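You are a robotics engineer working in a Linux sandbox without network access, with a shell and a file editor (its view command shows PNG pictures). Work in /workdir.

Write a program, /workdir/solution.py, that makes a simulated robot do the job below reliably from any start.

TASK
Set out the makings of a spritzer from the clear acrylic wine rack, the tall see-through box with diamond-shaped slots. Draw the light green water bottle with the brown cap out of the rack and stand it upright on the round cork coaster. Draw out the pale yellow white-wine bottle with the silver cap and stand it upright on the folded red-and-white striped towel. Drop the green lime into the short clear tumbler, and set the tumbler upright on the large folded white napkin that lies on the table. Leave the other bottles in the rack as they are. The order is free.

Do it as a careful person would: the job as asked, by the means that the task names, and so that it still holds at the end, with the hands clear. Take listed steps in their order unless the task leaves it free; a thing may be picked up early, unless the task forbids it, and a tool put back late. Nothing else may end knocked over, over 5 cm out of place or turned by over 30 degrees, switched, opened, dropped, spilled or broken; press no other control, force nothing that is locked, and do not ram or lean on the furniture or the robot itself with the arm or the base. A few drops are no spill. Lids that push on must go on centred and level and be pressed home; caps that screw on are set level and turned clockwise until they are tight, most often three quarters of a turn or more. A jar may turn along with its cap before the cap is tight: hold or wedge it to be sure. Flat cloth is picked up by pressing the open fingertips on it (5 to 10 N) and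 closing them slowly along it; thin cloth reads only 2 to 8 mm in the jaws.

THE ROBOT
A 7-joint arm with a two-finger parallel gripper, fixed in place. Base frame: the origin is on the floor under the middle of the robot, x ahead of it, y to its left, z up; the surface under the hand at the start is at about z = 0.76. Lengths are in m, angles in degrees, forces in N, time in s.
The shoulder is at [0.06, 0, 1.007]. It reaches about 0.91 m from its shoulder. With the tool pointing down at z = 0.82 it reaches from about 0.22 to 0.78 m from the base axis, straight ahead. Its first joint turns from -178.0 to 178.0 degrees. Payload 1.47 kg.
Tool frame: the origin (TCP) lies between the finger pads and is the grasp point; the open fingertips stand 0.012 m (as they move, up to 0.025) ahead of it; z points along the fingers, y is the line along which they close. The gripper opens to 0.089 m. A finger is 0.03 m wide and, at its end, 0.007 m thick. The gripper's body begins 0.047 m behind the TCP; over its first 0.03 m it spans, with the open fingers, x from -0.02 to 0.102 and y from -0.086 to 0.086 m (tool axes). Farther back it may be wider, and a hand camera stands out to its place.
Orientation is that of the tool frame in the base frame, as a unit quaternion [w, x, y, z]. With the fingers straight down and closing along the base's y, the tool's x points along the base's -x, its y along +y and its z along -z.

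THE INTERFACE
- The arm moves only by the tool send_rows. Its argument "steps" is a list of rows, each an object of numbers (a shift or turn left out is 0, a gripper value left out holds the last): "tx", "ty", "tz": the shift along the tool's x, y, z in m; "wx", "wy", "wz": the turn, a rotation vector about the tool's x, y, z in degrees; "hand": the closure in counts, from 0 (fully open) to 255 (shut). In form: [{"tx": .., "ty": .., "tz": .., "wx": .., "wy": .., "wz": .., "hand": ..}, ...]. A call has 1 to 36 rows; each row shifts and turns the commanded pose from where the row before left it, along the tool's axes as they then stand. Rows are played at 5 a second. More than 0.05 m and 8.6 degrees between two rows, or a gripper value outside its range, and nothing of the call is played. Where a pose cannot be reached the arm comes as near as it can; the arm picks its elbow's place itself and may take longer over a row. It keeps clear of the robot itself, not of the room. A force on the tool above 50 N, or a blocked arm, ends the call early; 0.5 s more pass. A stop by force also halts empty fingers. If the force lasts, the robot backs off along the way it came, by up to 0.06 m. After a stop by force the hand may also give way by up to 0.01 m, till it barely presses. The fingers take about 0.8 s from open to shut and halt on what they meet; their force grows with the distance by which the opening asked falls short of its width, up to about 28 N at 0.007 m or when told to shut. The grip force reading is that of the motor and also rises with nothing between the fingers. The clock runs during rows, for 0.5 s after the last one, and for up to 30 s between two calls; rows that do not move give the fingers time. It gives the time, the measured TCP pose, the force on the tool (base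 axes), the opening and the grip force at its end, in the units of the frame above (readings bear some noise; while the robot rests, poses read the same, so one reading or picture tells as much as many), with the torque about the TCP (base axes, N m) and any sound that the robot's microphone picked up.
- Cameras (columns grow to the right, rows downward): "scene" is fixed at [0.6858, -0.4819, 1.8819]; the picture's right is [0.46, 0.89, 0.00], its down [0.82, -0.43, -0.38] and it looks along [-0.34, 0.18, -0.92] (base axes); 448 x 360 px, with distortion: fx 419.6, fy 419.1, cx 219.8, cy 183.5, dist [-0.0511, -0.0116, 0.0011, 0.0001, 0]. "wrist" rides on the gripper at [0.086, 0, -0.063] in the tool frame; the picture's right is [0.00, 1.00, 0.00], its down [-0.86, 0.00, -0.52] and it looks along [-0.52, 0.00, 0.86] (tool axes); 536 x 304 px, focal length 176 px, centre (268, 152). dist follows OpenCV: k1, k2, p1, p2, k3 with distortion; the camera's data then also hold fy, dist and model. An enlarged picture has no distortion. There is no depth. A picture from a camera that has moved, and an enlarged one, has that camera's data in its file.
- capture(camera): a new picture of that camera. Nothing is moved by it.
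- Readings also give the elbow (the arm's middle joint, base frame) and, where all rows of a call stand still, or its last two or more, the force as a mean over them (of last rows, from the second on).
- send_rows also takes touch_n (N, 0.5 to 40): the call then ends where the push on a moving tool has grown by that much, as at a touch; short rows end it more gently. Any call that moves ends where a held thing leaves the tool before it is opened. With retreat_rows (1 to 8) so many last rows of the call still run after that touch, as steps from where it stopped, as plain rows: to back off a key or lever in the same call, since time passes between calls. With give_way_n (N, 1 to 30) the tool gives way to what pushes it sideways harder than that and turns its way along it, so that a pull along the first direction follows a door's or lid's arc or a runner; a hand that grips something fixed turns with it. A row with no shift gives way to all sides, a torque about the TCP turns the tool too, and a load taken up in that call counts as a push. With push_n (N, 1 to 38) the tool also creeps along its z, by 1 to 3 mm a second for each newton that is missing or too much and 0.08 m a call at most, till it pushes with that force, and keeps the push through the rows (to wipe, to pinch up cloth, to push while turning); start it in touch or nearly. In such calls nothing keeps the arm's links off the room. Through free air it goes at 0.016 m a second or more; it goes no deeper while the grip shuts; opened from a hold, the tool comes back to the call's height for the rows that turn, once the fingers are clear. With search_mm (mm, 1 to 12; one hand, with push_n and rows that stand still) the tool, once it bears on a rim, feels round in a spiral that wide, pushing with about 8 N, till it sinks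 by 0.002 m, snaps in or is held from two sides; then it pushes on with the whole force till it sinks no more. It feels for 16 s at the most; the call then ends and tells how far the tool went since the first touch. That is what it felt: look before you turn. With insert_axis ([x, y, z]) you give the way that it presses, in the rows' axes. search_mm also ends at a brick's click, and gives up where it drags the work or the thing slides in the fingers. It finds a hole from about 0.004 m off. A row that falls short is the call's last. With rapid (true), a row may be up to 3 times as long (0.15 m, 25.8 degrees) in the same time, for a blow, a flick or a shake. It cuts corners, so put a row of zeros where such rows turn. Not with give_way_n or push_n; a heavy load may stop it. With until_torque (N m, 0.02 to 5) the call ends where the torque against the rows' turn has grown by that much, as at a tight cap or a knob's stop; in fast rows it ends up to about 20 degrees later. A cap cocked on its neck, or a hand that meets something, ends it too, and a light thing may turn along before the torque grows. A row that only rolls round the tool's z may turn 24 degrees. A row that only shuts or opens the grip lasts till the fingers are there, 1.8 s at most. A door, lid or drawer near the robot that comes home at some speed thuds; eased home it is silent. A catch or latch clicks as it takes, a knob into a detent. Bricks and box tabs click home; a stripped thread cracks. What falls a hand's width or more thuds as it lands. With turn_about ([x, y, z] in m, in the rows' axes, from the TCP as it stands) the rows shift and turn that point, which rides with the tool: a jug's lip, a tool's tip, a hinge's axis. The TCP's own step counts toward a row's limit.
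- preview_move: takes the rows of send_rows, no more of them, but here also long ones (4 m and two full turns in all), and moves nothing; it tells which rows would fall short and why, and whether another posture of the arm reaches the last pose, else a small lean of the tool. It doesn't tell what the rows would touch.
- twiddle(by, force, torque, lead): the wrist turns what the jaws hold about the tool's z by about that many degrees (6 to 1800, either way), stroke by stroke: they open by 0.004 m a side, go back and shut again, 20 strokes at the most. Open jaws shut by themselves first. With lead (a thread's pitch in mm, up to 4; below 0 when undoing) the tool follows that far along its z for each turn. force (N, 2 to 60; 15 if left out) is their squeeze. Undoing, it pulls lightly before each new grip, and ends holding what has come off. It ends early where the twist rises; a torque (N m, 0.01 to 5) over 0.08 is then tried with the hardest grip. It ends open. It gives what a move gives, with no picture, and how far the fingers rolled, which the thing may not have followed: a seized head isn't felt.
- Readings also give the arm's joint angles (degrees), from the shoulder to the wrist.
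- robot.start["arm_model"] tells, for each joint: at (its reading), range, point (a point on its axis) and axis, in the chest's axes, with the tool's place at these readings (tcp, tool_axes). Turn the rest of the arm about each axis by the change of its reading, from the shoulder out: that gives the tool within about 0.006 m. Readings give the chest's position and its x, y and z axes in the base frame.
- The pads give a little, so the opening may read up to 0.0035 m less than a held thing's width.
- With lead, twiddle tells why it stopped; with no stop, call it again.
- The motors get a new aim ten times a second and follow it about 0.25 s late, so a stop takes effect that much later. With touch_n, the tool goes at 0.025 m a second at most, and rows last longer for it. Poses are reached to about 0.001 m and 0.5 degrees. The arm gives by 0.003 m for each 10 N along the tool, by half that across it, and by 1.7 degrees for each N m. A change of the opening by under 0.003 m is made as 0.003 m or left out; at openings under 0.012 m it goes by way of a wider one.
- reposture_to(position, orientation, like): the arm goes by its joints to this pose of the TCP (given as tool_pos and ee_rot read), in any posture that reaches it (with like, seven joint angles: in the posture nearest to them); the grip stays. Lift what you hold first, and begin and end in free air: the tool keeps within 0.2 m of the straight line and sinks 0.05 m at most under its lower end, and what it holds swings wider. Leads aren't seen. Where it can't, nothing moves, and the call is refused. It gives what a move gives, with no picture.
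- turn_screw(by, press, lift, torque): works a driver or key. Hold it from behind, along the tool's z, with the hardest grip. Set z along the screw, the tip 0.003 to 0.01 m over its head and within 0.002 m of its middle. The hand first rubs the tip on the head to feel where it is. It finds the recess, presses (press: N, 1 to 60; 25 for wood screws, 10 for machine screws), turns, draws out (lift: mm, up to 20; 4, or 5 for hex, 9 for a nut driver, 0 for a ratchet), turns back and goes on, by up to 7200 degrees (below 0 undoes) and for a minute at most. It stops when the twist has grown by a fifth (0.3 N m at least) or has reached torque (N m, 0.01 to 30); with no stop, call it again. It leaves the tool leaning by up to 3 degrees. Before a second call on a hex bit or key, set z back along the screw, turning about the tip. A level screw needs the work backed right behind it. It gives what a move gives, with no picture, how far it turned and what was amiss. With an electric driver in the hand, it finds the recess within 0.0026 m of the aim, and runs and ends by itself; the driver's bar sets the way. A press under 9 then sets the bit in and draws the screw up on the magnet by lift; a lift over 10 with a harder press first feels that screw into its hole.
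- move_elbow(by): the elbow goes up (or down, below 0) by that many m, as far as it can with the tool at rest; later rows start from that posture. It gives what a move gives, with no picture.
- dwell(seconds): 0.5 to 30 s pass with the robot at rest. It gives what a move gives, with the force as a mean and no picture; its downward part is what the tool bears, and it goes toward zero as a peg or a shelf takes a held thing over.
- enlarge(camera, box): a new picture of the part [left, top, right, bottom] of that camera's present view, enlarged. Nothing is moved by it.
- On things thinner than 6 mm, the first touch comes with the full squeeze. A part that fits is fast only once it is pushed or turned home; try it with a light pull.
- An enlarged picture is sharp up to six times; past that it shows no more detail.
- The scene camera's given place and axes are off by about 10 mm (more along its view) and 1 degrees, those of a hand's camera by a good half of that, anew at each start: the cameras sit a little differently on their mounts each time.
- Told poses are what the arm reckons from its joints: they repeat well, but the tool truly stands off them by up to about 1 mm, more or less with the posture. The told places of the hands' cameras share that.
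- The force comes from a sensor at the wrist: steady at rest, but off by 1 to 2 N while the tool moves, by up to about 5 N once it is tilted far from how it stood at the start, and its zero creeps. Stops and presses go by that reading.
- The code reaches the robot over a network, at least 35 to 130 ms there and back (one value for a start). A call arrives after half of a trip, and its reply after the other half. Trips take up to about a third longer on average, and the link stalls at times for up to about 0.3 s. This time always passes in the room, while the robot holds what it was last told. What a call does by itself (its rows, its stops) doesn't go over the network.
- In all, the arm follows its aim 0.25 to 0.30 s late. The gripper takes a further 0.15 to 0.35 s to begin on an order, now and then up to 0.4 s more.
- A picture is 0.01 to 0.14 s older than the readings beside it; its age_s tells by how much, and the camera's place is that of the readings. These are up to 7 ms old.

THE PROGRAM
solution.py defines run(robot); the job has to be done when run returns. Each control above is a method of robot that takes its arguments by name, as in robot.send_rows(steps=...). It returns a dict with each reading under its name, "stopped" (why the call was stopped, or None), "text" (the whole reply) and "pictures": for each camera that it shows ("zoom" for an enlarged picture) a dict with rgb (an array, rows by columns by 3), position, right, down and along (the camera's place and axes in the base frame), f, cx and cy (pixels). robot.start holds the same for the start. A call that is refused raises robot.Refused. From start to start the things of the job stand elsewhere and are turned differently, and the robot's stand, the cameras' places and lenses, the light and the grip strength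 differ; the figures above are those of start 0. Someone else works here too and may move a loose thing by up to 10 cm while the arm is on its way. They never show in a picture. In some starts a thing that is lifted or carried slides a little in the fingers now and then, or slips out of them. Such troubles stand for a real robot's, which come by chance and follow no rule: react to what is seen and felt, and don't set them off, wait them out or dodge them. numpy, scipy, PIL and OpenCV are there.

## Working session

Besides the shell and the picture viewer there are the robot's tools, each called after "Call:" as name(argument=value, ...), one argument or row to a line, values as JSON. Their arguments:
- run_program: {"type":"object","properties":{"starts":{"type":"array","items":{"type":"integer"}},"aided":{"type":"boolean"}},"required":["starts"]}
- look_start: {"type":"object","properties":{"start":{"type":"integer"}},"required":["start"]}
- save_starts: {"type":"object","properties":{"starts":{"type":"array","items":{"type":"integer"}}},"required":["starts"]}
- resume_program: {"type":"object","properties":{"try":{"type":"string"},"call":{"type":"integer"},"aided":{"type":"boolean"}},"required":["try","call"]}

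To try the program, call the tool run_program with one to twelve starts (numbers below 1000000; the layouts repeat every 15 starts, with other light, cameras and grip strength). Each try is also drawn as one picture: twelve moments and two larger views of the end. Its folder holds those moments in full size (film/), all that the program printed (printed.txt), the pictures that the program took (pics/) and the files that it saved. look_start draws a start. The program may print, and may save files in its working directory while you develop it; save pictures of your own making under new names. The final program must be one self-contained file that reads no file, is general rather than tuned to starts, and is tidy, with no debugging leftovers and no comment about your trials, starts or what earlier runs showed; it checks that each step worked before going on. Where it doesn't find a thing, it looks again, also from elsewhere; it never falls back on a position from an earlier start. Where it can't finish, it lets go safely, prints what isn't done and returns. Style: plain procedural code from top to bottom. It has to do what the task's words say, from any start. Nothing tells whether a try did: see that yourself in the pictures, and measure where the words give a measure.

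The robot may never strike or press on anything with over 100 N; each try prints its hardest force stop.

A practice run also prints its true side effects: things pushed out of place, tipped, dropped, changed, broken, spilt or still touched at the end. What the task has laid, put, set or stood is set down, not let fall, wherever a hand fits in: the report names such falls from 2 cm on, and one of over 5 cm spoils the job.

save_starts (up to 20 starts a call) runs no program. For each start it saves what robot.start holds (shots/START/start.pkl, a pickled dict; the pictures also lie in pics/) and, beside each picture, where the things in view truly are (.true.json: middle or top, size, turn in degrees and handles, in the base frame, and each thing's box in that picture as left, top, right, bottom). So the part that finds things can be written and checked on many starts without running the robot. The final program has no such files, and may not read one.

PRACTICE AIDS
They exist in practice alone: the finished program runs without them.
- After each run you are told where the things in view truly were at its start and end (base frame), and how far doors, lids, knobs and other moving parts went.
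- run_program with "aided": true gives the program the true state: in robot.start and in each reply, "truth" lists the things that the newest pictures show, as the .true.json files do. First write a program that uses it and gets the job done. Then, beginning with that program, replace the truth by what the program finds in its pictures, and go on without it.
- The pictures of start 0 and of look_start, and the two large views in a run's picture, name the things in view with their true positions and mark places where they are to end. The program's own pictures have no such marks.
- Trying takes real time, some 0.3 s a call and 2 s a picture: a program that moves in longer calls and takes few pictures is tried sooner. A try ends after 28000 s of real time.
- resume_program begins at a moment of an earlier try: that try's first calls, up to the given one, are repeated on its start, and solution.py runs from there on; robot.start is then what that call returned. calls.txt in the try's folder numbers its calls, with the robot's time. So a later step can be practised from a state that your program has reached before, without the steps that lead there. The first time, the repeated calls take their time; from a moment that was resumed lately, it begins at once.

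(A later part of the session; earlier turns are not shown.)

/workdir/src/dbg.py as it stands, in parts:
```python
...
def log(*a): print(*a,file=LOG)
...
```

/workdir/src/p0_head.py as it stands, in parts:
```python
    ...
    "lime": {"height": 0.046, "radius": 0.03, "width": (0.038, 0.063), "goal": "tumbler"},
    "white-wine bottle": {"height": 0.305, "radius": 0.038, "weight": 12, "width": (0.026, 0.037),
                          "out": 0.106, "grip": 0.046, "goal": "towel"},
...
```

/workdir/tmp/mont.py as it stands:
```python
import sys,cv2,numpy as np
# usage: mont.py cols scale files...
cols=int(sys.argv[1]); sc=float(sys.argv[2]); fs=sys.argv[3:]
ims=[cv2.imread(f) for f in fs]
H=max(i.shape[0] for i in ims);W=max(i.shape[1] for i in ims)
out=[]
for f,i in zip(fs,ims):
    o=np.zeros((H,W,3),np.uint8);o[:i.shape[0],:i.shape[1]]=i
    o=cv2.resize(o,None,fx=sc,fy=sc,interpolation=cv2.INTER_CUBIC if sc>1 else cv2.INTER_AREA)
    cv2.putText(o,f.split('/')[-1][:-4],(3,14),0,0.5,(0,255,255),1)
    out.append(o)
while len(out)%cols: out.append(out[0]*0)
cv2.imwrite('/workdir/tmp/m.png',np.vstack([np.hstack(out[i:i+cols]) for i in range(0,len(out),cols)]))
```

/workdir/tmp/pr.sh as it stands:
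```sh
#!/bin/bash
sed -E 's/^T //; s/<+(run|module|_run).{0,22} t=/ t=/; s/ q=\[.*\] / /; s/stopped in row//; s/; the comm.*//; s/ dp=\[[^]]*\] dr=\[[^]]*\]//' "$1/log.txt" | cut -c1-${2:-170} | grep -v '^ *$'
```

Call:
run_program(
  starts=[6,7,8,9,10,11,12,13,14,16],
  aided=true,
)

```text
start 6: the program ran to its end; ended at 212 s after 97 calls; force stops 0; side effects: none; picture: runs/019_start6/film.png
truly, at the start (base frame, m): mineral water bottle middle [0.683, -0.654, 1.128], turned 45.0 degrees; coaster middle [0.504, -0.535, 0.763], turned -160.0 degrees; lime middle [0.746, -0.227, 0.783], turned -80.0 degrees; tumbler middle [0.565, -0.091, 0.806], turned -84.0 degrees; folded napkin middle [0.389, -0.211, 0.763], turned 2.0 degrees; white wine bottle middle [0.793, -0.547, 1.128], turned 45.0 degrees; folded tea towel middle [0.302, -0.589, 0.768], turned -135.0 degrees
truly, at the end (base frame, m): mineral water bottle middle [0.497, -0.537, 0.906], turned 125.0 degrees; coaster middle [0.505, -0.534, 0.763], turned -160.0 degrees; lime middle [0.394, -0.209, 0.802], turned -85.0 degrees; tumbler middle [0.389, -0.21, 0.812], turned -65.0 degrees; folded napkin middle [0.389, -0.211, 0.763], turned 2.0 degrees; white wine bottle middle [0.301, -0.587, 0.923], turned 5.0 degrees; folded tea towel middle [0.302, -0.589, 0.766], turned -135.0 degrees; screw cap middle [0.497, -0.537, 1.04], turned 125.0 degrees

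start 7: the program ran to its end; ended at 200 s after 96 calls; force stops 0; side effects: none; picture: runs/019_start7/film.png
truly, at the start (base frame, m): mineral water bottle middle [0.648, -0.689, 1.128], turned 45.0 degrees; coaster middle [0.418, -0.593, 0.763], turned 55.0 degrees; lime middle [0.638, -0.208, 0.783], turned 104.0 degrees; tumbler middle [0.634, -0.058, 0.806], turned 24.0 degrees; folded napkin middle [0.332, -0.338, 0.763], turned -118.0 degrees; white wine bottle middle [0.758, -0.583, 1.128], turned 45.0 degrees; folded tea towel middle [0.267, -0.624, 0.768], turned -135.0 degrees
truly, at the end (base frame, m): mineral water bottle middle [0.408, -0.59, 0.906], turned 64.0 degrees; coaster middle [0.419, -0.594, 0.763], turned 55.0 degrees; lime middle [0.339, -0.337, 0.802], turned 89.0 degrees; tumbler middle [0.332, -0.338, 0.812], turned 24.0 degrees; folded napkin middle [0.332, -0.338, 0.763], turned -118.0 degrees; white wine bottle middle [0.268, -0.622, 0.923], turned -21.0 degrees; folded tea towel middle [0.267, -0.624, 0.766], turned -135.0 degrees

start 8: the program ran to its end; ended at 209 s after 98 calls; force stops 0; side effects: none; picture: runs/019_start8/film.png
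truly, at the start (base frame, m): mineral water bottle middle [0.613, -0.725, 1.128], turned 45.0 degrees; coaster middle [0.4, -0.69, 0.763], turned -93.0 degrees; lime middle [0.438, -0.273, 0.783], turned -24.0 degrees; tumbler middle [0.674, -0.118, 0.806], turned 116.0 degrees; folded napkin middle [0.296, -0.497, 0.763], turned -77.0 degrees; white wine bottle middle [0.722, -0.618, 1.128], turned 45.0 degrees; folded tea towel middle [0.231, -0.66, 0.772], turned -135.0 degrees; screw cap middle [0.62, -0.516, 1.127], turned 45.0 degrees; screw cap middle [0.518, -0.63, 1.127], turned 45.0 degrees
truly, at the end (base frame, m): mineral water bottle middle [0.393, -0.692, 0.906], turned 84.0 degrees; coaster middle [0.401, -0.69, 0.763], turned -93.0 degrees; lime middle [0.293, -0.502, 0.802], turned -28.0 degrees; tumbler middle [0.297, -0.497, 0.812], turned 119.0 degrees; folded napkin middle [0.296, -0.497, 0.763], turned -77.0 degrees; white wine bottle middle [0.226, -0.657, 0.927], turned -21.0 degrees; folded tea towel middle [0.231, -0.66, 0.77], turned -135.0 degrees; bottle opener middle [0.866, -0.406, 1.247], turned -60.0 degrees

start 9: the program ran to its end; ended at 212 s after 96 calls; force stops 0; side effects: none; picture: runs/019_start9/film.png
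truly, at the start (base frame, m): mineral water bottle middle [0.648, -0.619, 1.128], turned 45.0 degrees; coaster middle [0.241, -0.415, 0.763], turned -11.0 degrees; lime middle [0.656, -0.283, 0.783], turned -2.0 degrees; tumbler middle [0.688, -0.046, 0.806], turned 14.0 degrees; folded napkin middle [0.402, -0.172, 0.763], turned 95.0 degrees; white wine bottle middle [0.758, -0.512, 1.128], turned 45.0 degrees; folded tea towel middle [0.267, -0.554, 0.771], turned -135.0 degrees; screw cap middle [0.655, -0.41, 1.127], turned 45.0 degrees
truly, at the end (base frame, m): mineral water bottle middle [0.238, -0.402, 0.906], turned 45.0 degrees; coaster middle [0.241, -0.415, 0.763], turned -12.0 degrees; lime middle [0.404, -0.168, 0.803], turned 22.0 degrees; tumbler middle [0.402, -0.173, 0.812], turned 34.0 degrees; folded napkin middle [0.402, -0.172, 0.763], turned 95.0 degrees; white wine bottle middle [0.27, -0.566, 0.925], turned 3.0 degrees; folded tea towel middle [0.267, -0.553, 0.769], turned -135.0 degrees; screw cap middle [0.238, -0.402, 1.04], turned 45.0 degrees

start 10: the program ran to its end; ended at 225 s after 97 calls; force stops 0; side effects: none; picture: runs/019_start10/film.png
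truly, at the start (base frame, m): mineral water bottle middle [0.896, 0.07, 1.128], turned 90.0 degrees; coaster middle [0.727, -0.058, 0.763], turned -33.0 degrees; lime middle [0.518, 0.528, 0.783], turned 171.0 degrees; tumbler middle [0.617, 0.276, 0.806], turned 36.0 degrees; folded napkin middle [0.4, 0.12, 0.763], turned -42.0 degrees; white wine bottle middle [0.898, 0.223, 1.128], turned 90.0 degrees; folded tea towel middle [0.58, -0.153, 0.768], turned -90.0 degrees
truly, at the end (base frame, m): mineral water bottle middle [0.723, -0.059, 0.906], turned 110.0 degrees; coaster middle [0.728, -0.058, 0.763], turned -33.0 degrees; lime middle [0.396, 0.123, 0.803], turned 162.0 degrees; tumbler middle [0.4, 0.12, 0.812], turned -28.0 degrees; folded napkin middle [0.4, 0.12, 0.763], turned -42.0 degrees; white wine bottle middle [0.573, -0.154, 0.923], turned 87.0 degrees; folded tea towel middle [0.58, -0.153, 0.766], turned -90.0 degrees; screw cap middle [0.573, -0.154, 1.068], turned 87.0 degrees; screw cap middle [0.723, -0.059, 1.04], turned 110.0 degrees; foil capsule middle [0.769, 0.07, 0.979], turned 90.0 degrees

start 11: the program ran to its end; ended at 233 s after 100 calls; force stops 0; side effects: none; picture: runs/019_start11/film.png
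truly, at the start (base frame, m): mineral water bottle middle [0.507, -0.689, 1.128], turned 45.0 degrees; coaster middle [0.207, -0.484, 0.763], turned 137.0 degrees; lime middle [0.624, -0.302, 0.783], turned 101.0 degrees; tumbler middle [0.375, -0.13, 0.806], turned 5.0 degrees; folded napkin middle [0.451, -0.359, 0.763], turned -88.0 degrees; white wine bottle middle [0.616, -0.583, 1.128], turned 45.0 degrees; folded tea towel middle [0.126, -0.624, 0.768], turned -135.0 degrees; screw cap middle [0.514, -0.48, 1.127], turned 45.0 degrees
truly, at the end (base frame, m): mineral water bottle middle [0.204, -0.47, 0.906], turned 23.0 degrees; coaster middle [0.207, -0.486, 0.763], turned 137.0 degrees; lime middle [0.447, -0.357, 0.806], turned 113.0 degrees; tumbler middle [0.452, -0.36, 0.812], turned 7.0 degrees; folded napkin middle [0.451, -0.359, 0.763], turned -88.0 degrees; white wine bottle middle [0.133, -0.628, 0.923], turned -24.0 degrees; folded tea towel middle [0.125, -0.624, 0.766], turned -135.0 degrees; bottle opener middle [0.76, -0.371, 1.247], turned -60.0 degrees; screw cap middle [0.204, -0.47, 1.04], turned 23.0 degrees; foil capsule middle [0.417, -0.6, 0.979], turned 45.0 degrees

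start 12: the program ran to its end; ended at 206 s after 96 calls; force stops 0; side effects: none; picture: runs/019_start12/film.png
truly, at the start (base frame, m): mineral water bottle middle [0.507, -0.689, 1.128], turned 45.0 degrees; coaster middle [0.052, -0.539, 0.763], turned 153.0 degrees; lime middle [0.446, -0.308, 0.783], turned 95.0 degrees; tumbler middle [0.45, -0.064, 0.806], turned 40.0 degrees; folded napkin middle [0.198, -0.281, 0.763], turned -81.0 degrees; white wine bottle middle [0.616, -0.583, 1.128], turned 45.0 degrees; folded tea towel middle [0.126, -0.624, 0.772], turned -135.0 degrees; screw cap middle [0.412, -0.595, 1.127], turned 45.0 degrees; foil capsule middle [0.417, -0.6, 0.979], turned 45.0 degrees; screw cap middle [0.514, -0.48, 1.127], turned 45.0 degrees; screw cap middle [0.473, -0.547, 0.9], turned 45.0 degrees
truly, at the end (base frame, m): mineral water bottle middle [0.049, -0.524, 0.906], turned 2.0 degrees; coaster middle [0.052, -0.539, 0.763], turned 153.0 degrees; lime middle [0.206, -0.278, 0.802], turned 112.0 degrees; tumbler middle [0.197, -0.28, 0.812], turned 100.0 degrees; folded napkin middle [0.198, -0.281, 0.763], turned -81.0 degrees; white wine bottle middle [0.141, -0.644, 0.925], turned -23.0 degrees; folded tea towel middle [0.125, -0.624, 0.769], turned -135.0 degrees; bottle opener middle [0.76, -0.371, 1.247], turned -60.0 degrees; foil capsule middle [0.417, -0.6, 0.979], turned 45.0 degrees

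start 13: the program ran to its end; ended at 171 s after 82 calls; force stops 0; side effects: none; picture: runs/019_start13/film.png
truly, at the start (base frame, m): mineral water bottle middle [0.613, -0.654, 1.128], turned 45.0 degrees; coaster middle [0.455, -0.52, 0.763], turned 35.0 degrees; lime middle [0.755, -0.251, 0.783], turned -53.0 degrees; tumbler middle [0.515, -0.005, 0.806], turned -140.0 degrees; folded napkin middle [0.385, -0.24, 0.763], turned 22.0 degrees; white wine bottle middle [0.722, -0.547, 1.128], turned 45.0 degrees; folded tea towel middle [0.232, -0.589, 0.768], turned -135.0 degrees; screw cap middle [0.62, -0.445, 1.127], turned 45.0 degrees; screw cap middle [0.518, -0.559, 1.127], turned 45.0 degrees; foil capsule middle [0.523, -0.565, 0.979], turned 45.0 degrees; screw cap middle [0.579, -0.512, 0.9], turned 45.0 degrees
truly, at the end (base frame, m): mineral water bottle middle [0.455, -0.519, 0.906], turned 25.0 degrees; coaster middle [0.454, -0.52, 0.763], turned 36.0 degrees; lime middle [0.755, -0.251, 0.783], turned -53.0 degrees; tumbler middle [0.385, -0.24, 0.812], turned -140.0 degrees; folded napkin middle [0.385, -0.24, 0.763], turned 22.0 degrees; white wine bottle middle [0.237, -0.586, 0.923], turned -3.0 degrees; folded tea towel middle [0.231, -0.589, 0.766], turned -135.0 degrees; screw cap middle [0.455, -0.519, 1.04], turned 25.0 degrees
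SETBACK the arm has no way to take the lime to the tumbler
SETBACK the arm has no way to take the lime to the tumbler
SETBACK the arm has no way to take the lime to the tumbler

start 14: the program ran to its end; ended at 220 s after 102 calls; force stops 0; side effects: none; picture: runs/019_start14/film.png
truly, at the start (base frame, m): mineral water bottle middle [0.613, -0.583, 1.128], turned 45.0 degrees; coaster middle [0.184, -0.376, 0.763], turned -47.0 degrees; lime middle [0.629, -0.076, 0.783], turned 157.0 degrees; tumbler middle [0.519, -0.027, 0.806], turned 121.0 degrees; folded napkin middle [0.331, -0.283, 0.763], turned 133.0 degrees; white wine bottle middle [0.722, -0.477, 1.128], turned 45.0 degrees; folded tea towel middle [0.232, -0.518, 0.768], turned -135.0 degrees; screw cap middle [0.518, -0.489, 1.127], turned 45.0 degrees
truly, at the end (base frame, m): mineral water bottle middle [0.185, -0.372, 0.906], turned 84.0 degrees; coaster middle [0.184, -0.376, 0.763], turned -47.0 degrees; lime middle [0.333, -0.283, 0.802], turned 78.0 degrees; tumbler middle [0.332, -0.282, 0.812], turned 22.0 degrees; folded napkin middle [0.331, -0.283, 0.763], turned 133.0 degrees; white wine bottle middle [0.237, -0.518, 0.923], turned 21.0 degrees; folded tea towel middle [0.232, -0.518, 0.766], turned -135.0 degrees; screw cap middle [0.185, -0.372, 1.04], turned 84.0 degrees; foil capsule middle [0.523, -0.494, 0.979], turned 45.0 degrees; screw cap middle [0.237, -0.518, 1.068], turned 21.0 degrees; screw cap middle [0.578, -0.441, 0.9], turned 45.0 degrees
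SETBACK the tumbler was moved

start 16: the program ran to its end; ended at 205 s after 101 calls; force stops 0; side effects: none; picture: runs/019_start16/film.png
truly, at the start (base frame, m): mineral water bottle middle [0.613, -0.725, 1.128], turned 45.0 degrees; coaster middle [0.199, -0.44, 0.763], turned -27.0 degrees; lime middle [0.722, -0.319, 0.783], turned -72.0 degrees; tumbler middle [0.634, -0.424, 0.806], turned 25.0 degrees; folded napkin middle [0.401, -0.271, 0.763], turned 160.0 degrees; white wine bottle middle [0.722, -0.618, 1.128], turned 45.0 degrees; folded tea towel middle [0.231, -0.66, 0.768], turned -135.0 degrees; screw cap middle [0.62, -0.516, 1.127], turned 45.0 degrees; screw cap middle [0.518, -0.63, 1.127], turned 45.0 degrees; screw cap middle [0.578, -0.583, 0.9], turned 45.0 degrees; foil capsule middle [0.523, -0.635, 0.979], turned 45.0 degrees
truly, at the end (base frame, m): mineral water bottle middle [0.202, -0.438, 0.906], turned 45.0 degrees; coaster middle [0.199, -0.439, 0.763], turned -27.0 degrees; lime middle [0.402, -0.268, 0.803], turned -85.0 degrees; tumbler middle [0.401, -0.271, 0.812], turned 30.0 degrees; folded napkin middle [0.401, -0.271, 0.763], turned 160.0 degrees; white wine bottle middle [0.232, -0.659, 0.923], turned -18.0 degrees; folded tea towel middle [0.231, -0.66, 0.766], turned -135.0 degrees; screw cap middle [0.202, -0.438, 1.04], turned 45.0 degrees; screw cap middle [0.232, -0.66, 1.068], turned -18.0 degrees
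SETBACK the tumbler was moved
```

```bash
cd /workdir && for s in 14 16; do echo == $s; tmp/pr.sh runs/019_start$s 130 | head -32 | cut -c1-110; done; grep -E "^(plan|carry)" runs/019_start*/log.txt | sed 's/runs.019_//; s/.log.txt//; s/promise/p/; s/ seed.*//' | awk -F: '{a[$1]=a[$1]" | "$2} END{for(k in a) print k a[k]}' | sed 's/plan //g; s/white-wine bottle/wine/; s/water bottle/water/'
```

```text
== 14
run<<module> t=0.0 p=[ 0.1181 -0.3914  1.1623] F=[0.0, 0.0, 0.0] T=[0.0, 0.0, 0.0] w=0.0888 g=0.1  
run_path<travel<go                 t=4.8 p=[ 0.2508 -0.4331  1.1504] F=[0.0, 0.1, 0.0] T=[-0.01, -0.01, -0.01]
run_path<travel<go                 t=6.8 p=[ 0.3938 -0.3065  1.2007] F=[-0.2, 0.0, -0.2] T=[-0.01, -0.04, 0.0]
run_path<travel<go                 t=9.1 p=[ 0.4802 -0.1367  1.1505] F=[-0.1, 0.1, -0.2] T=[-0.02, -0.04, 0.0]
run_path<travel<go                 t=14.2 p=[ 0.5059 -0.2142  1.301 ] F=[-0.3, -0.2, -0.5] T=[-0.02, -0.07, 0.
run_path<travel<go                 t=17.0 p=[ 0.3311 -0.4386  1.2996] F=[-0.6, -0.1, -0.2] T=[-0.01, -0.06, 0.
   true tumbler [ 0.519 -0.027  0.806] 0 121.0 [0.76, 0.852]
   true lime [ 0.629 -0.076  0.783] 0 157.0 [0.76, 0.806]
   true white-wine bottle [ 0.722 -0.477  1.128] 90 45.0 [1.089, 1.166]
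   true water bottle [ 0.613 -0.583  1.128] 91 45.0 [1.087, 1.168]
   true napkin [ 0.331 -0.283  0.763] 0 133.0 [0.76, 0.767]
   true towel [ 0.232 -0.518  0.768] 0 -135.0 [0.76, 0.777]
   true coaster [ 0.184 -0.376  0.763] 0 -47.0 [0.76, 0.766]
plan tumbler 0.89 0 promise 1.00 seed 1
run_path<travel<pick_up            t=23.3 p=[ 0.4818 -0.0245  0.9373] F=[0.0, 0.0, -0.1] T=[0.0, -0.01, -0.01]
   true tumbler [ 0.519 -0.027  0.806] 0 121.0 [0.76, 0.852]
run_path<move<pick_up              t=24.5 p=[ 0.4938 -0.0254  0.9038] F=[-0.6, 0.1, -0.2] T=[-0.01, -0.08, 0.0
   true tumbler [0.589 0.009 0.806] 0 122.0 [0.76, 0.852]
set_jaws t=25.3 p=[ 0.4938 -0.0254  0.9043] F=[-0.7, 0.0, -0.2] T=[0.0, -0.1, 0.0] w=0.0888 g=0.1  
plan tumbler 0.91 2 promise 0.94 seed 2
run_path<travel<pick_up            t=33.8 p=[0.5556 0.0252 0.9374] F=[-0.3, -0.1, -0.4] T=[0.01, -0.06, 0.0] w
   true tumbler [0.603 0.016 0.806] 0 122.0 [0.76, 0.852]
run_path<move<pick_up              t=35.0 p=[0.5804 0.0264 0.9047] F=[-0.4, 0.0, 0.0] T=[-0.01, -0.05, 0.0] w=
   true tumbler [0.603 0.016 0.806] 0 122.0 [0.76, 0.852]
run_path<pick_up<deliver           t=38.8 p=[0.6035 0.0168 0.8347] F=[0.0, -0.2, -0.1] T=[0.02, 0.01, 0.0] w=0
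set_jaws<pick_up<deliver           t=40.5 p=[0.6036 0.0168 0.8348] F=[0.0, -0.5, -0.2] T=[0.03, -0.02, 0.02] w
run_path<carry_along<pick_up       t=42.6 p=[0.6036 0.0167 0.9046] F=[-0.6, -0.1, -3.4] T=[-0.01, -0.1, 0.01] 
carry [0.8527]
run_path<carry_along<bring         t=50.1 p=[ 0.3312 -0.2826  0.8909] F=[-0.1, 0.1, -3.2] T=[-0.05, 0.02, 0.01
   true napkin [ 0.331 -0.283  0.763] 0 133.0 [0.76, 0.767]
run_path<carry_along<bring         t=50.9 p=[ 0.3313 -0.2824  0.891 ] F=[-0.2, 0.2, -3.1] T=[-0.05, 0.01, 0.02
rest<set_down<deliver              t=52.0 p=[ 0.3313 -0.2824  0.891 ] F=[-0.2, 0.3, -3.2] T=[-0.06, 0.0, 0.02]
== 16
run<<module> t=0.0 p=[ 0.4103 -0.2142  1.0925] F=[0.0, 0.0, 0.0] T=[0.0, 0.0, 0.0] w=0.0889 g=0.1  
run_path<travel<go                 t=4.8 p=[ 0.1499 -0.4767  1.1502] F=[-0.4, 0.3, -0.1] T=[-0.02, 0.0, 0.0] w
run_path<travel<go                 t=7.0 p=[ 0.3181 -0.3852  1.2004] F=[-0.2, -0.2, 0.2] T=[0.04, 0.04, 0.02] 
run_path<travel<go                 t=9.1 p=[ 0.4391 -0.2379  1.1507] F=[-0.3, 0.6, 0.5] T=[-0.05, 0.02, 0.0] w
run_path<travel<go                 t=11.4 p=[ 0.448  -0.3192  1.3001] F=[-0.4, 0.5, 0.6] T=[0.06, 0.11, 0.01] 
run_path<travel<go                 t=14.4 p=[ 0.2276 -0.5007  1.2999] F=[-0.5, 0.6, 0.4] T=[0.05, 0.1, 0.0] w=
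   true tumbler [ 0.634 -0.424  0.806] 0 25.0 [0.76, 0.852]
   true lime [ 0.722 -0.319  0.783] 0 -72.0 [0.76, 0.806]
   true white-wine bottle [ 0.722 -0.618  1.128] 90 45.0 [1.089, 1.166]
   true water bottle [ 0.613 -0.725  1.128] 91 45.0 [1.087, 1.168]
   true napkin [ 0.401 -0.271  0.763] 0 160.0 [0.76, 0.767]
   true towel [ 0.231 -0.66   0.768] 0 -135.0 [0.76, 0.777]
   true coaster [ 0.199 -0.44   0.763] 0 -27.0 [0.76, 0.766]
plan tumbler 0.94 2 promise 0.94 seed 1
run_path<travel<pick_up            t=20.2 p=[ 0.6146 -0.393   0.9378] F=[-0.5, 0.1, 0.0] T=[-0.01, -0.03, 0.01
   true tumbler [ 0.634 -0.424  0.806] 0 25.0 [0.76, 0.852]
run_path<move<pick_up              t=21.5 p=[ 0.6213 -0.4025  0.9044] F=[0.0, 0.3, 0.1] T=[-0.04, 0.04, -0.01]
   true tumbler [ 0.657 -0.373  0.806] 0 30.0 [0.76, 0.852]
set_jaws t=22.4 p=[ 0.6208 -0.4025  0.904 ] F=[0.0, 0.3, 0.1] T=[-0.03, 0.04, -0.02] w=0.0889 g=0.1  
plan tumbler 0.79 15 promise 0.79 seed 2
run_path<travel<pick_up            t=26.1 p=[ 0.5946 -0.3681  0.9235] F=[0.0, -0.6, -0.2] T=[0.08, 0.01, 0.08]
   true tumbler [ 0.657 -0.373  0.806] 0 30.0 [0.76, 0.852]
run_path<move<pick_up              t=27.4 p=[ 0.6143 -0.3697  0.8943] F=[-0.1, 0.0, -0.3] T=[0.01, -0.02, 0.04
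   true tumbler [ 0.657 -0.373  0.806] 0 30.0 [0.76, 0.852]
run_path<pick_up<deliver           t=31.3 p=[ 0.6568 -0.374   0.8339] F=[-0.2, 0.0, -0.5] T=[0.0, -0.03, 0.02]
set_jaws<pick_up<deliver           t=33.2 p=[ 0.6573 -0.3734  0.8344] F=[-0.3, 0.2, 2.0] T=[0.04, 0.02, 0.04] 
run_path<carry_along<pick_up       t=35.4 p=[ 0.6562 -0.3735  0.9039] F=[-0.1, 0.0, -3.0] T=[0.01, 0.0, 0.03] 
carry [1.]
run_path<carry_along<bring         t=40.3 p=[ 0.401  -0.2712  0.8911] F=[0.1, 0.0, -2.9] T=[0.01, 0.02, 0.03] 
   true napkin [ 0.401 -0.271  0.763] 0 160.0 [0.76, 0.767]
run_path<carry_along<bring         t=41.2 p=[ 0.4011 -0.2716  0.8908] F=[0.0, -0.1, -2.6] T=[0.02, 0.03, 0.04]
rest<set_down<deliver              t=42.4 p=[ 0.4011 -0.2716  0.8908] F=[-0.1, -0.1, -2.8] T=[0.01, 0.01, 0.04
start16 | tumbler 0.94 2 p 0.94 | tumbler 0.79 15 p 0.79 | carry [1.] | lime 0.61 32 p 0.61 | carry [1.] | wine 0.58 4 p 0.58 | carry [0.9476] | water 0.53 7 p 1.00 | carry [1.]
start6 | tumbler 0.98 0 p 1.00 | carry [0.9825] | lime 0.95 16 p 0.95 | carry [1.] | wine 0.59 4 p 0.59 | carry [0.9651] | water 0.91 1 p 1.00 | carry [0.9302]
start7 | tumbler 1.00 0 p 1.00 | carry [1.] | lime 0.98 0 p 1.00 | carry [0.9825] | wine 0.57 4 p 0.57 | carry [0.9476] | water 0.98 1 p 1.00 | carry [0.9825]
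start10 | tumbler 0.95 0 p 1.00 | carry [0.9476] | lime 0.95 24 p 1.00 | carry [1.] | wine 0.56 4 p 0.58 | carry [1.] | water 0.78 3 p 1.00 | carry [0.9825]
start8 | tumbler 1.00 0 p 1.00 | carry [1.] | lime 1.00 0 p 1.00 | carry [1.] | wine 0.58 4 p 0.58 | carry [0.9476] | water 0.83 1 p 1.00 | carry [0.9651]
start11 | tumbler 0.90 7 p 1.00 | tumbler 0.63 1 p 1.00 | carry [1.] | lime 0.16 40 p 0.27 | carry [1.] | wine 0.56 4 p 0.56 | carry [0.9476] | water 0.51 4 p 1.00 | carry [0.9825]
start9 | tumbler 0.98 0 p 1.00 | carry [0.9825] | lime 0.98 8 p 1.00 | carry [0.9825] | wine 0.59 4 p 0.59 | carry [0.9651] | water 0.70 4 p 1.00 | carry [1.]
start12 | tumbler 0.82 0 p 1.00 | carry [0.9328] | lime 1.00 0 p 1.00 | carry [1.] | wine 0.57 4 p 0.57 | carry [0.9476] | water 0.28 2 p 1.00 | carry [0.9651]
start13 | tumbler 0.87 0 p 1.00 | carry [1.] | wine 0.58 4 p 0.58 | carry [0.9651] | water 0.47 4 p 1.00 | carry [0.6783]
start14 | tumbler 0.89 0 p 1.00 | tumbler 0.91 2 p 0.94 | carry [0.8527] | lime 0.91 0 p 1.00 | carry [0.9159] | wine 0.56 4 p 0.56 | carry [0.9825] | water 0.54 4 p 1.00 | carry [0.9651]
```

```bash
cd /workdir && ls runs/019_start13/pics | head -20; python3 tmp/mont.py 2 1.3 runs/019_start13/pics/*wrist.png 2>/dev/null; f=$(ls runs/019_start13/pics/*wrist.png | head -6 | tail -5); python3 tmp/mont.py 2 1.4 shots/13/pics/000_scene.png $f
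```

```text
000_scene.json
000_scene.png
000_wrist.json
000_wrist.png
002_wrist.json
002_wrist.png
005_wrist.json
005_wrist.png
007_wrist.json
007_wrist.png
009_wrist.json
009_wrist.png
010_zoom.json
010_zoom.png
013_wrist.json
013_wrist.png
014_zoom.json
014_zoom.png
017_wrist.json
017_wrist.png
```

View /workdir/tmp/m.png

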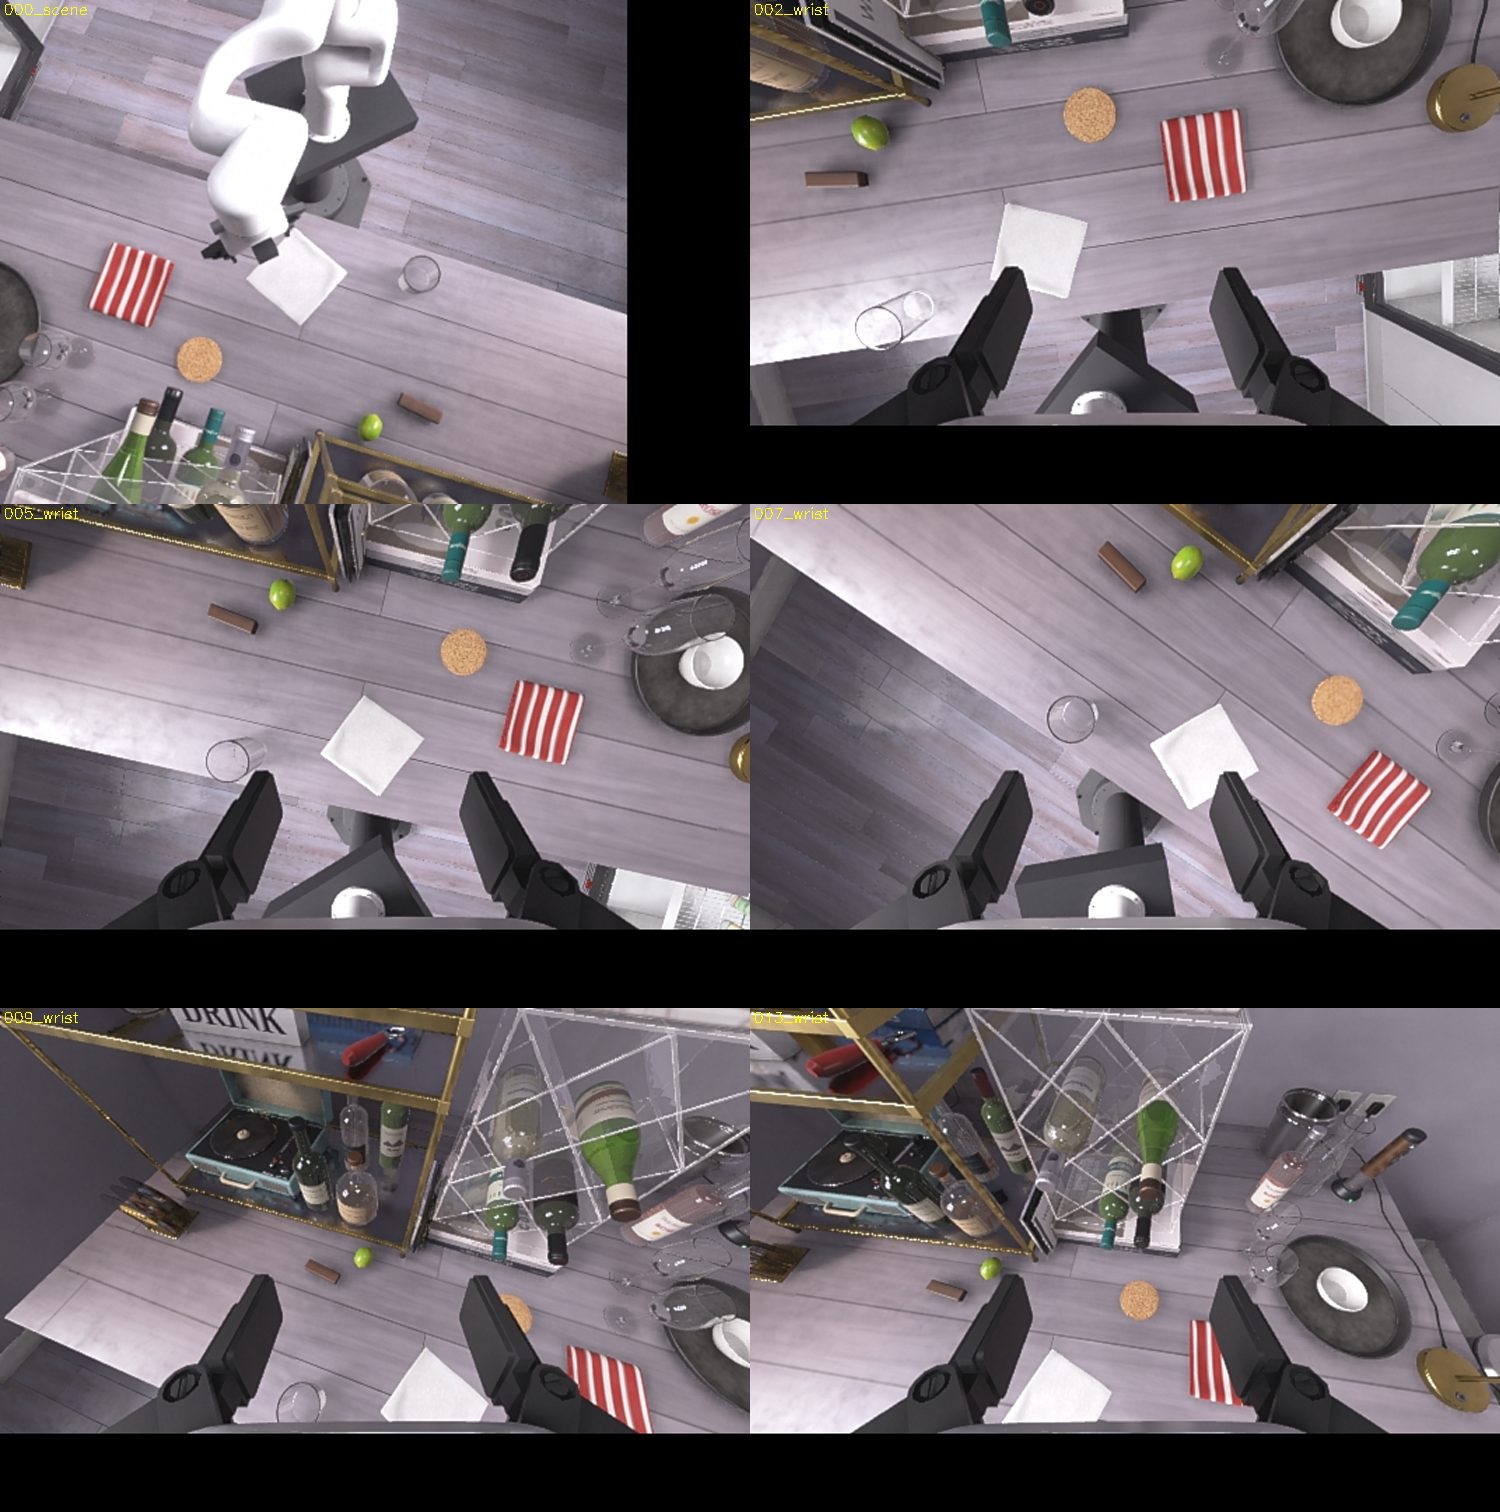

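```bash
cd /workdir && grep -h -E "left the tool|slip|thud|sound" runs/018_start*/printed.txt runs/019_start*/log.txt | cut -c1-260 | head; for f in runs/018_start*/printed.txt runs/019_start*/log.txt; do echo -n "$(echo $f | cut -d/ -f2) "; grep -E "carry_along|set_jaws<pick" $f | sed -E 's/.* w=([0-9.]+) g=([0-9.]+).*/\1/' | sed 's/0\.0//' | tr '\n' ' '; echo; done
cat > tmp/load.py <<'E'
import pickle,glob,sys,numpy as np,cv2
def runs(pat=('018_*','019_*')):
    out={}
    for p in pat:
        for f in sorted(glob.glob('/workdir/runs/%s/data.pkl'%p)):
            out[f.split('/')[-2]]=pickle.load(open(f,'rb'))
    return out
def mont(ims,cols,name='/workdir/tmp/m.png',labels=None):
    ims=[np.clip(i,0,255).astype(np.uint8) for i in ims]
    ims=[np.dstack([i]*3) if i.ndim==2 else i for i in ims]
    H=max(i.shape[0] for i in ims);W=max(i.shape[1] for i in ims);out=[]
    for k,i in enumerate(ims):
        o=np.zeros((H,W,3),np.uint8);o[:i.shape[0],:i.shape[1]]=i
        if labels: cv2.putText(o,str(labels[k]),(3,12),0,0.42,(255,255,0),1)
        out.append(o)
    while len(out)%cols: out.append(out[0]*0)
    cv2.imwrite(name,np.vstack([np.hstack(out[i:i+cols]) for i in range(0,len(out),cols)])[...,::-1])
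E
cd tmp; python3 - <<'E'
from load import *
R=runs()
print([d['tag'] for d in R['018_start0']])
ims=[];lab=[]
for k,D in R.items():
    t=np.max([d['pic']['rgb'] for d in D[:7] if d['tag']!='rackzoom'],0)
    ims.append(t[165:304,110:426]);lab.append(k)
mont(ims,4,labels=lab)
E
```

```text
018_start0 78 78 771 771 455 455 455 455 287 304 284 284 284 345 331 319 316 316 
018_start2 787 787 787 787 498 498 498 498 289 308 285 285 285 338 334 331 312 312 
018_start3 788 788 788 788 443 443 443 443 289 316 284 284 284 348 335 313 313 313 
018_start4 789 789 789 789 445 445 445 445 289 309 286 286 286 343 337 337 337 313 
018_start5 78 78 772 772 772 445 445 445 445 288 295 288 285 285 348 34 335 333 333 
019_start10 792 792 788 788 44 44 44 44 288 304 288 288 288 344 336 336 332 332 
019_start11 788 788 788 788 436 436 436 436 289 3 289 279 279 345 341 331 331 331 
019_start12 78 78 78 78 444 444 444 444 288 303 285 285 285 345 339 336 336 336 
019_start13 791 791 791 791 289 305 284 284 284 343 335 313 313 313 
019_start14 789 789 789 789 439 444 444 444 288 299 283 283 283 345 336 331 324 324 
019_start16 792 792 792 792 437 437 437 437 289 304 285 285 285 335 324 308 308 308 
019_start6 775 775 775 775 445 445 445 445 288 295 288 288 288 345 34 335 335 335 
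019_start7 78 78 78 78 444 444 444 444 288 304 283 283 283 343 336 336 336 336 
019_start8 78 78 773 773 773 444 444 444 444 288 292 283 283 283 345 34 34 336 336 
019_start9 789 789 789 789 444 444 444 444 287 292 287 287 287 34 337 332 328 328 
['table', 'table', 'table', 'rack', 'rackzoom', 'rack', 'rackzoom', 'again tumbler', 'again tumbler', 'again napkin', 'again tumbler', 'again lime', 'again lime', 'again tumbler', 'again lime', 'again white-wine bottle', 'again white-wine bottle', 'again towel', 'again white-wine bottle', 'again water bottle', 'again water bottle', 'again coaster', 'again water bottle', 'final', 'final']
```

View /workdir/tmp/m.png

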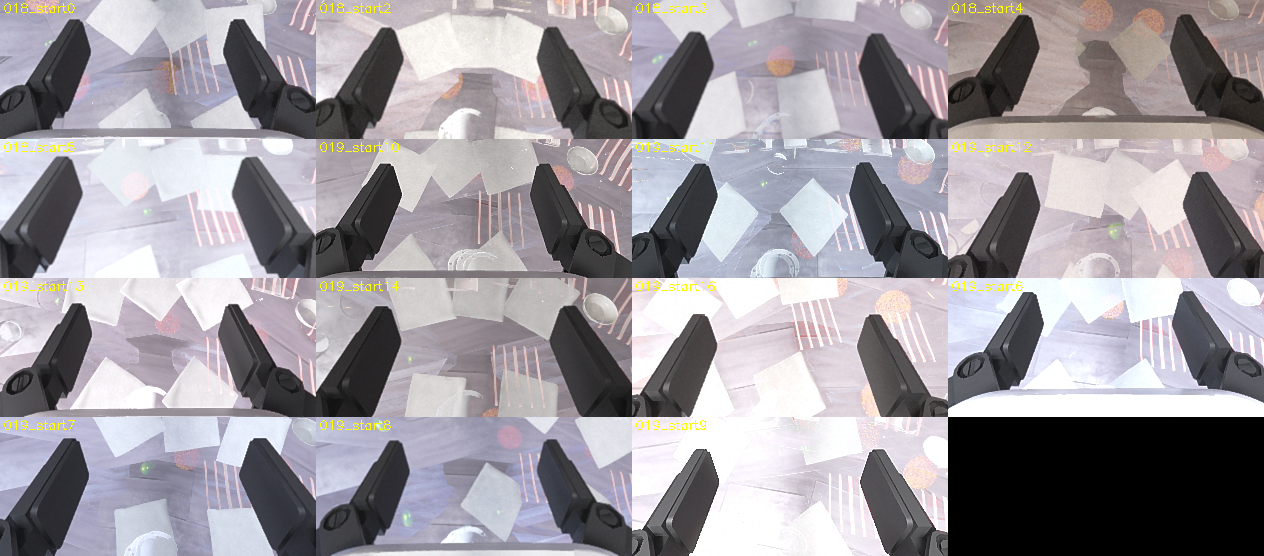

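```bash
cd /workdir/tmp; cat > col.py <<'E'
from load import *
from scipy import ndimage
np.set_printoptions(precision=2,suppress=True,linewidth=200)
R=runs()
def proj(p,P):
    A=np.column_stack([p['right'],p['down'],p['along']]); c=(P-np.array(p['position']))@A
    return c[...,:2]/c[...,2:]*p['f']+[p['cx'],p['cy']]
def samp(p,P):
    uv=proj(p,P); ok=(uv[:,0]>0)&(uv[:,0]<535)&(uv[:,1]>0)&(uv[:,1]<180)
    uv=uv[ok].round().astype(int); return p['rgb'][uv[:,1],uv[:,0]].astype(float)
rng=np.random.default_rng(0)
def disc(c,r0,r1):
    a=rng.random(400)*6.283;r=np.sqrt(rng.uniform(r0**2,r1**2,400));return np.array(c)+np.c_[r*np.cos(a),r*np.sin(a),0*r]
for k,D in R.items():
    T=D[2]['truth'];V=[d['pic'] for d in D[:3]]
    tab=np.median(np.vstack([p['rgb'][60:180].reshape(-1,3) for p in V]),0)
    s=k[4:]+' tab %s'%tab
    for n,r in (('folded napkin',.06),('coaster',.035),('lime',.012),('folded tea towel',.06)):
        c=np.vstack([samp(p,disc(T[n]['centre'],0,r)) for p in V])
        if not len(c): s+=' | none';continue
        l=np.log((c+4)/(tab+4)); f=np.c_[l[:,0]-l[:,1],l[:,2]-l[:,1],l[:,1]]
        if n=='folded tea towel': f=f[f[:,0]>np.percentile(f[:,0],60)]
        s+=' | %s'%np.median(f,0)
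    print(s)
E
python3 col.py; python3 - <<'E'
import sys; sys.path.insert(0,'/workdir/tmp')
from load import *
R=runs(); D=R['018_start0']
print({k:v for k,v in D[0]['pic'].items() if k!='rgb'}); print({k:v for k,v in D[4]['pic'].items() if k!='rgb'},D[4]['pic']['rgb'].shape)
print(D[2]['truth']['lime']); print(list(D[-1]['truth']))
E
```

```text
start0 tab [147. 141. 155.] | [-0.04 -0.06  0.45] | [ 0.17 -0.36  0.15] | [-0.26 -1.09  0.23] | [ 0.86 -0.08 -0.79]
start2 tab [157. 146. 149.] | none | [ 0.16 -0.36  0.18] | [-0.21 -1.02  0.24] | [ 0.85 -0.08 -0.73]
start3 tab [148. 139. 150.] | [-0.05 -0.05  0.42] | [ 0.15 -0.37  0.15] | [-0.17 -1.04  0.32] | [ 0.84 -0.07 -0.79]
start4 tab [121. 104. 101.] | [-0.07 -0.05  0.42] | [ 0.11 -0.37  0.26] | [-0.26 -1.06  0.08] | [ 0.86 -0.1  -0.77]
start5 tab [184. 178. 192.] | [-0.05 -0.05  0.27] | [ 0.08 -0.31  0.11] | [-0.21 -1.01  0.17] | [ 0.81 -0.06 -0.74]
start10 tab [135. 126. 132.] | [-0.05 -0.06  0.4 ] | [ 0.18 -0.36  0.16] | [-0.25 -1.16  0.15] | [ 0.89 -0.09 -0.84]
start11 tab [146. 147. 163.] | [-0.04 -0.07  0.42] | [ 0.16 -0.37  0.08] | [-0.26 -1.12  0.1 ] | [ 0.85 -0.08 -0.73]
start12 tab [178. 161. 169.] | none | [ 0.1  -0.34  0.09] | [-0.21 -1.09  0.15] | [ 0.83 -0.07 -0.79]
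start13 tab [152. 139. 150.] | [-0.07 -0.06  0.5 ] | [ 0.16 -0.36  0.13] | [-0.2  -1.03  0.07] | [ 0.86 -0.09 -0.73]
start14 tab [123. 114. 119.] | [-0.06 -0.05  0.48] | [ 0.18 -0.36  0.19] | [-0.26 -1.08 -0.08] | [ 0.89 -0.08 -0.82]
start16 tab [207. 190. 197.] | [-0.08 -0.04  0.29] | [ 0.07 -0.33  0.12] | [-0.11 -0.94  0.25] | [ 0.8  -0.09 -0.76]
start6 tab [187. 183. 204.] | [-0.05 -0.11  0.32] | [ 0.09 -0.35  0.13] | [-0.14 -0.78  0.24] | [ 0.83 -0.08 -0.78]
start7 tab [154. 150. 173.] | [-0.06 -0.08  0.41] | [ 0.14 -0.38  0.17] | [-0.26 -1.08  0.22] | [ 0.87 -0.08 -0.77]
start8 tab [146. 141. 158.] | [-0.05 -0.08  0.45] | [ 0.18 -0.37  0.14] | [-0.21 -0.92  0.25] | [ 0.83 -0.08 -0.7 ]
start9 tab [211. 203. 213.] | [-0.04 -0.04  0.19] | [ 0.17 -0.33 -0.08] | [-0.12 -0.78  0.18] | [ 0.81 -0.09 -0.78]
{'position': array([ 0.2217, -0.5051,  1.2424]), 'right': array([-0.9147, -0.404 , -0.    ]), 'down': array([-0.4017,  0.9096,  0.1059]), 'along': array([-0.0428,  0.0968, -0.9944]), 'f': 175.9, 'cx': 268.0, 'cy': 152.0, 'age_s': 0.033}
{'position': array([ 0.4673, -0.2586,  1.4042]), 'right': array([-0.636 , -0.7717,  0.0017]), 'down': array([-0.6612,  0.5437, -0.5168]), 'along': array([ 0.3979, -0.3298, -0.8561]), 'f': 351.8, 'cx': 268.0, 'cy': 304.0, 'age_s': 0.054} (304, 536, 3)
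{'name': 'lime', 'centre': [0.646, -0.335, 0.783], 'size': [0.059, 0.048, 0.046], 'yaw': 84.0, 'tilt': 0, 'foot_top_z': [0.76, 0.806]}
['mineral water bottle', 'coaster', 'lime', 'tumbler', 'folded napkin', 'white wine bottle', 'folded tea towel', 'screw cap', 'foil capsule', 'wine glass', 'bottle opener', 'marble board', 'cocktail napkin', 'record brush', 'booklet', 'wine list', 'brass booklet holder', 'whisky bottle', 'acrylic wine rack', 'black-labelled wine bottle', 'red wine bottle']
```

```bash
cd /workdir/tmp; python3 - <<'E'
from load import *
R=runs()
ims=[];lab=[]
for k in ['018_start4','019_start9','019_start10','019_start6']:
    for d in R[k]:
        if d['tag']=='rackzoom': ims.append(d['pic']['rgb']);lab.append(k)
mont(ims,2,labels=lab)
def proj(p,P):
    A=np.column_stack([p['right'],p['down'],p['along']]); c=(P-np.array(p['position']))@A
    return c[...,:2]/c[...,2:]*p['f']+[p['cx'],p['cy']]
ims=[];lab=[]
for k in ['018_start0','018_start4','019_start9','019_start10','019_start6','019_start12']:
    for d in R[k]:
        for n,tn,l in (('white-wine bottle','white wine bottle',.1535),('water bottle','mineral water bottle',.144)):
            if d['tag']=='again '+n:
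                t=d['truth'][tn];a=np.radians(t['yaw']-90)
                top=np.array(t['centre'])+(-l*np.array([np.cos(a),np.sin(a),0]) if t['tilt']>45 else [0,0,l])
                u,v=proj(d['pic'],top).round().astype(int)
                im=cv2.copyMakeBorder(d['pic']['rgb'],60,60,60,60,cv2.BORDER_CONSTANT)[v:v+120,u:u+120]
                ims.append(cv2.resize(im,None,fx=1.8,fy=1.8,interpolation=cv2.INTER_CUBIC));lab.append('%s %d,%d'%(k[9:],u,v))
mont(ims,6,'/workdir/tmp/m2.png',labels=lab)
E
```

```text
(no output)
```

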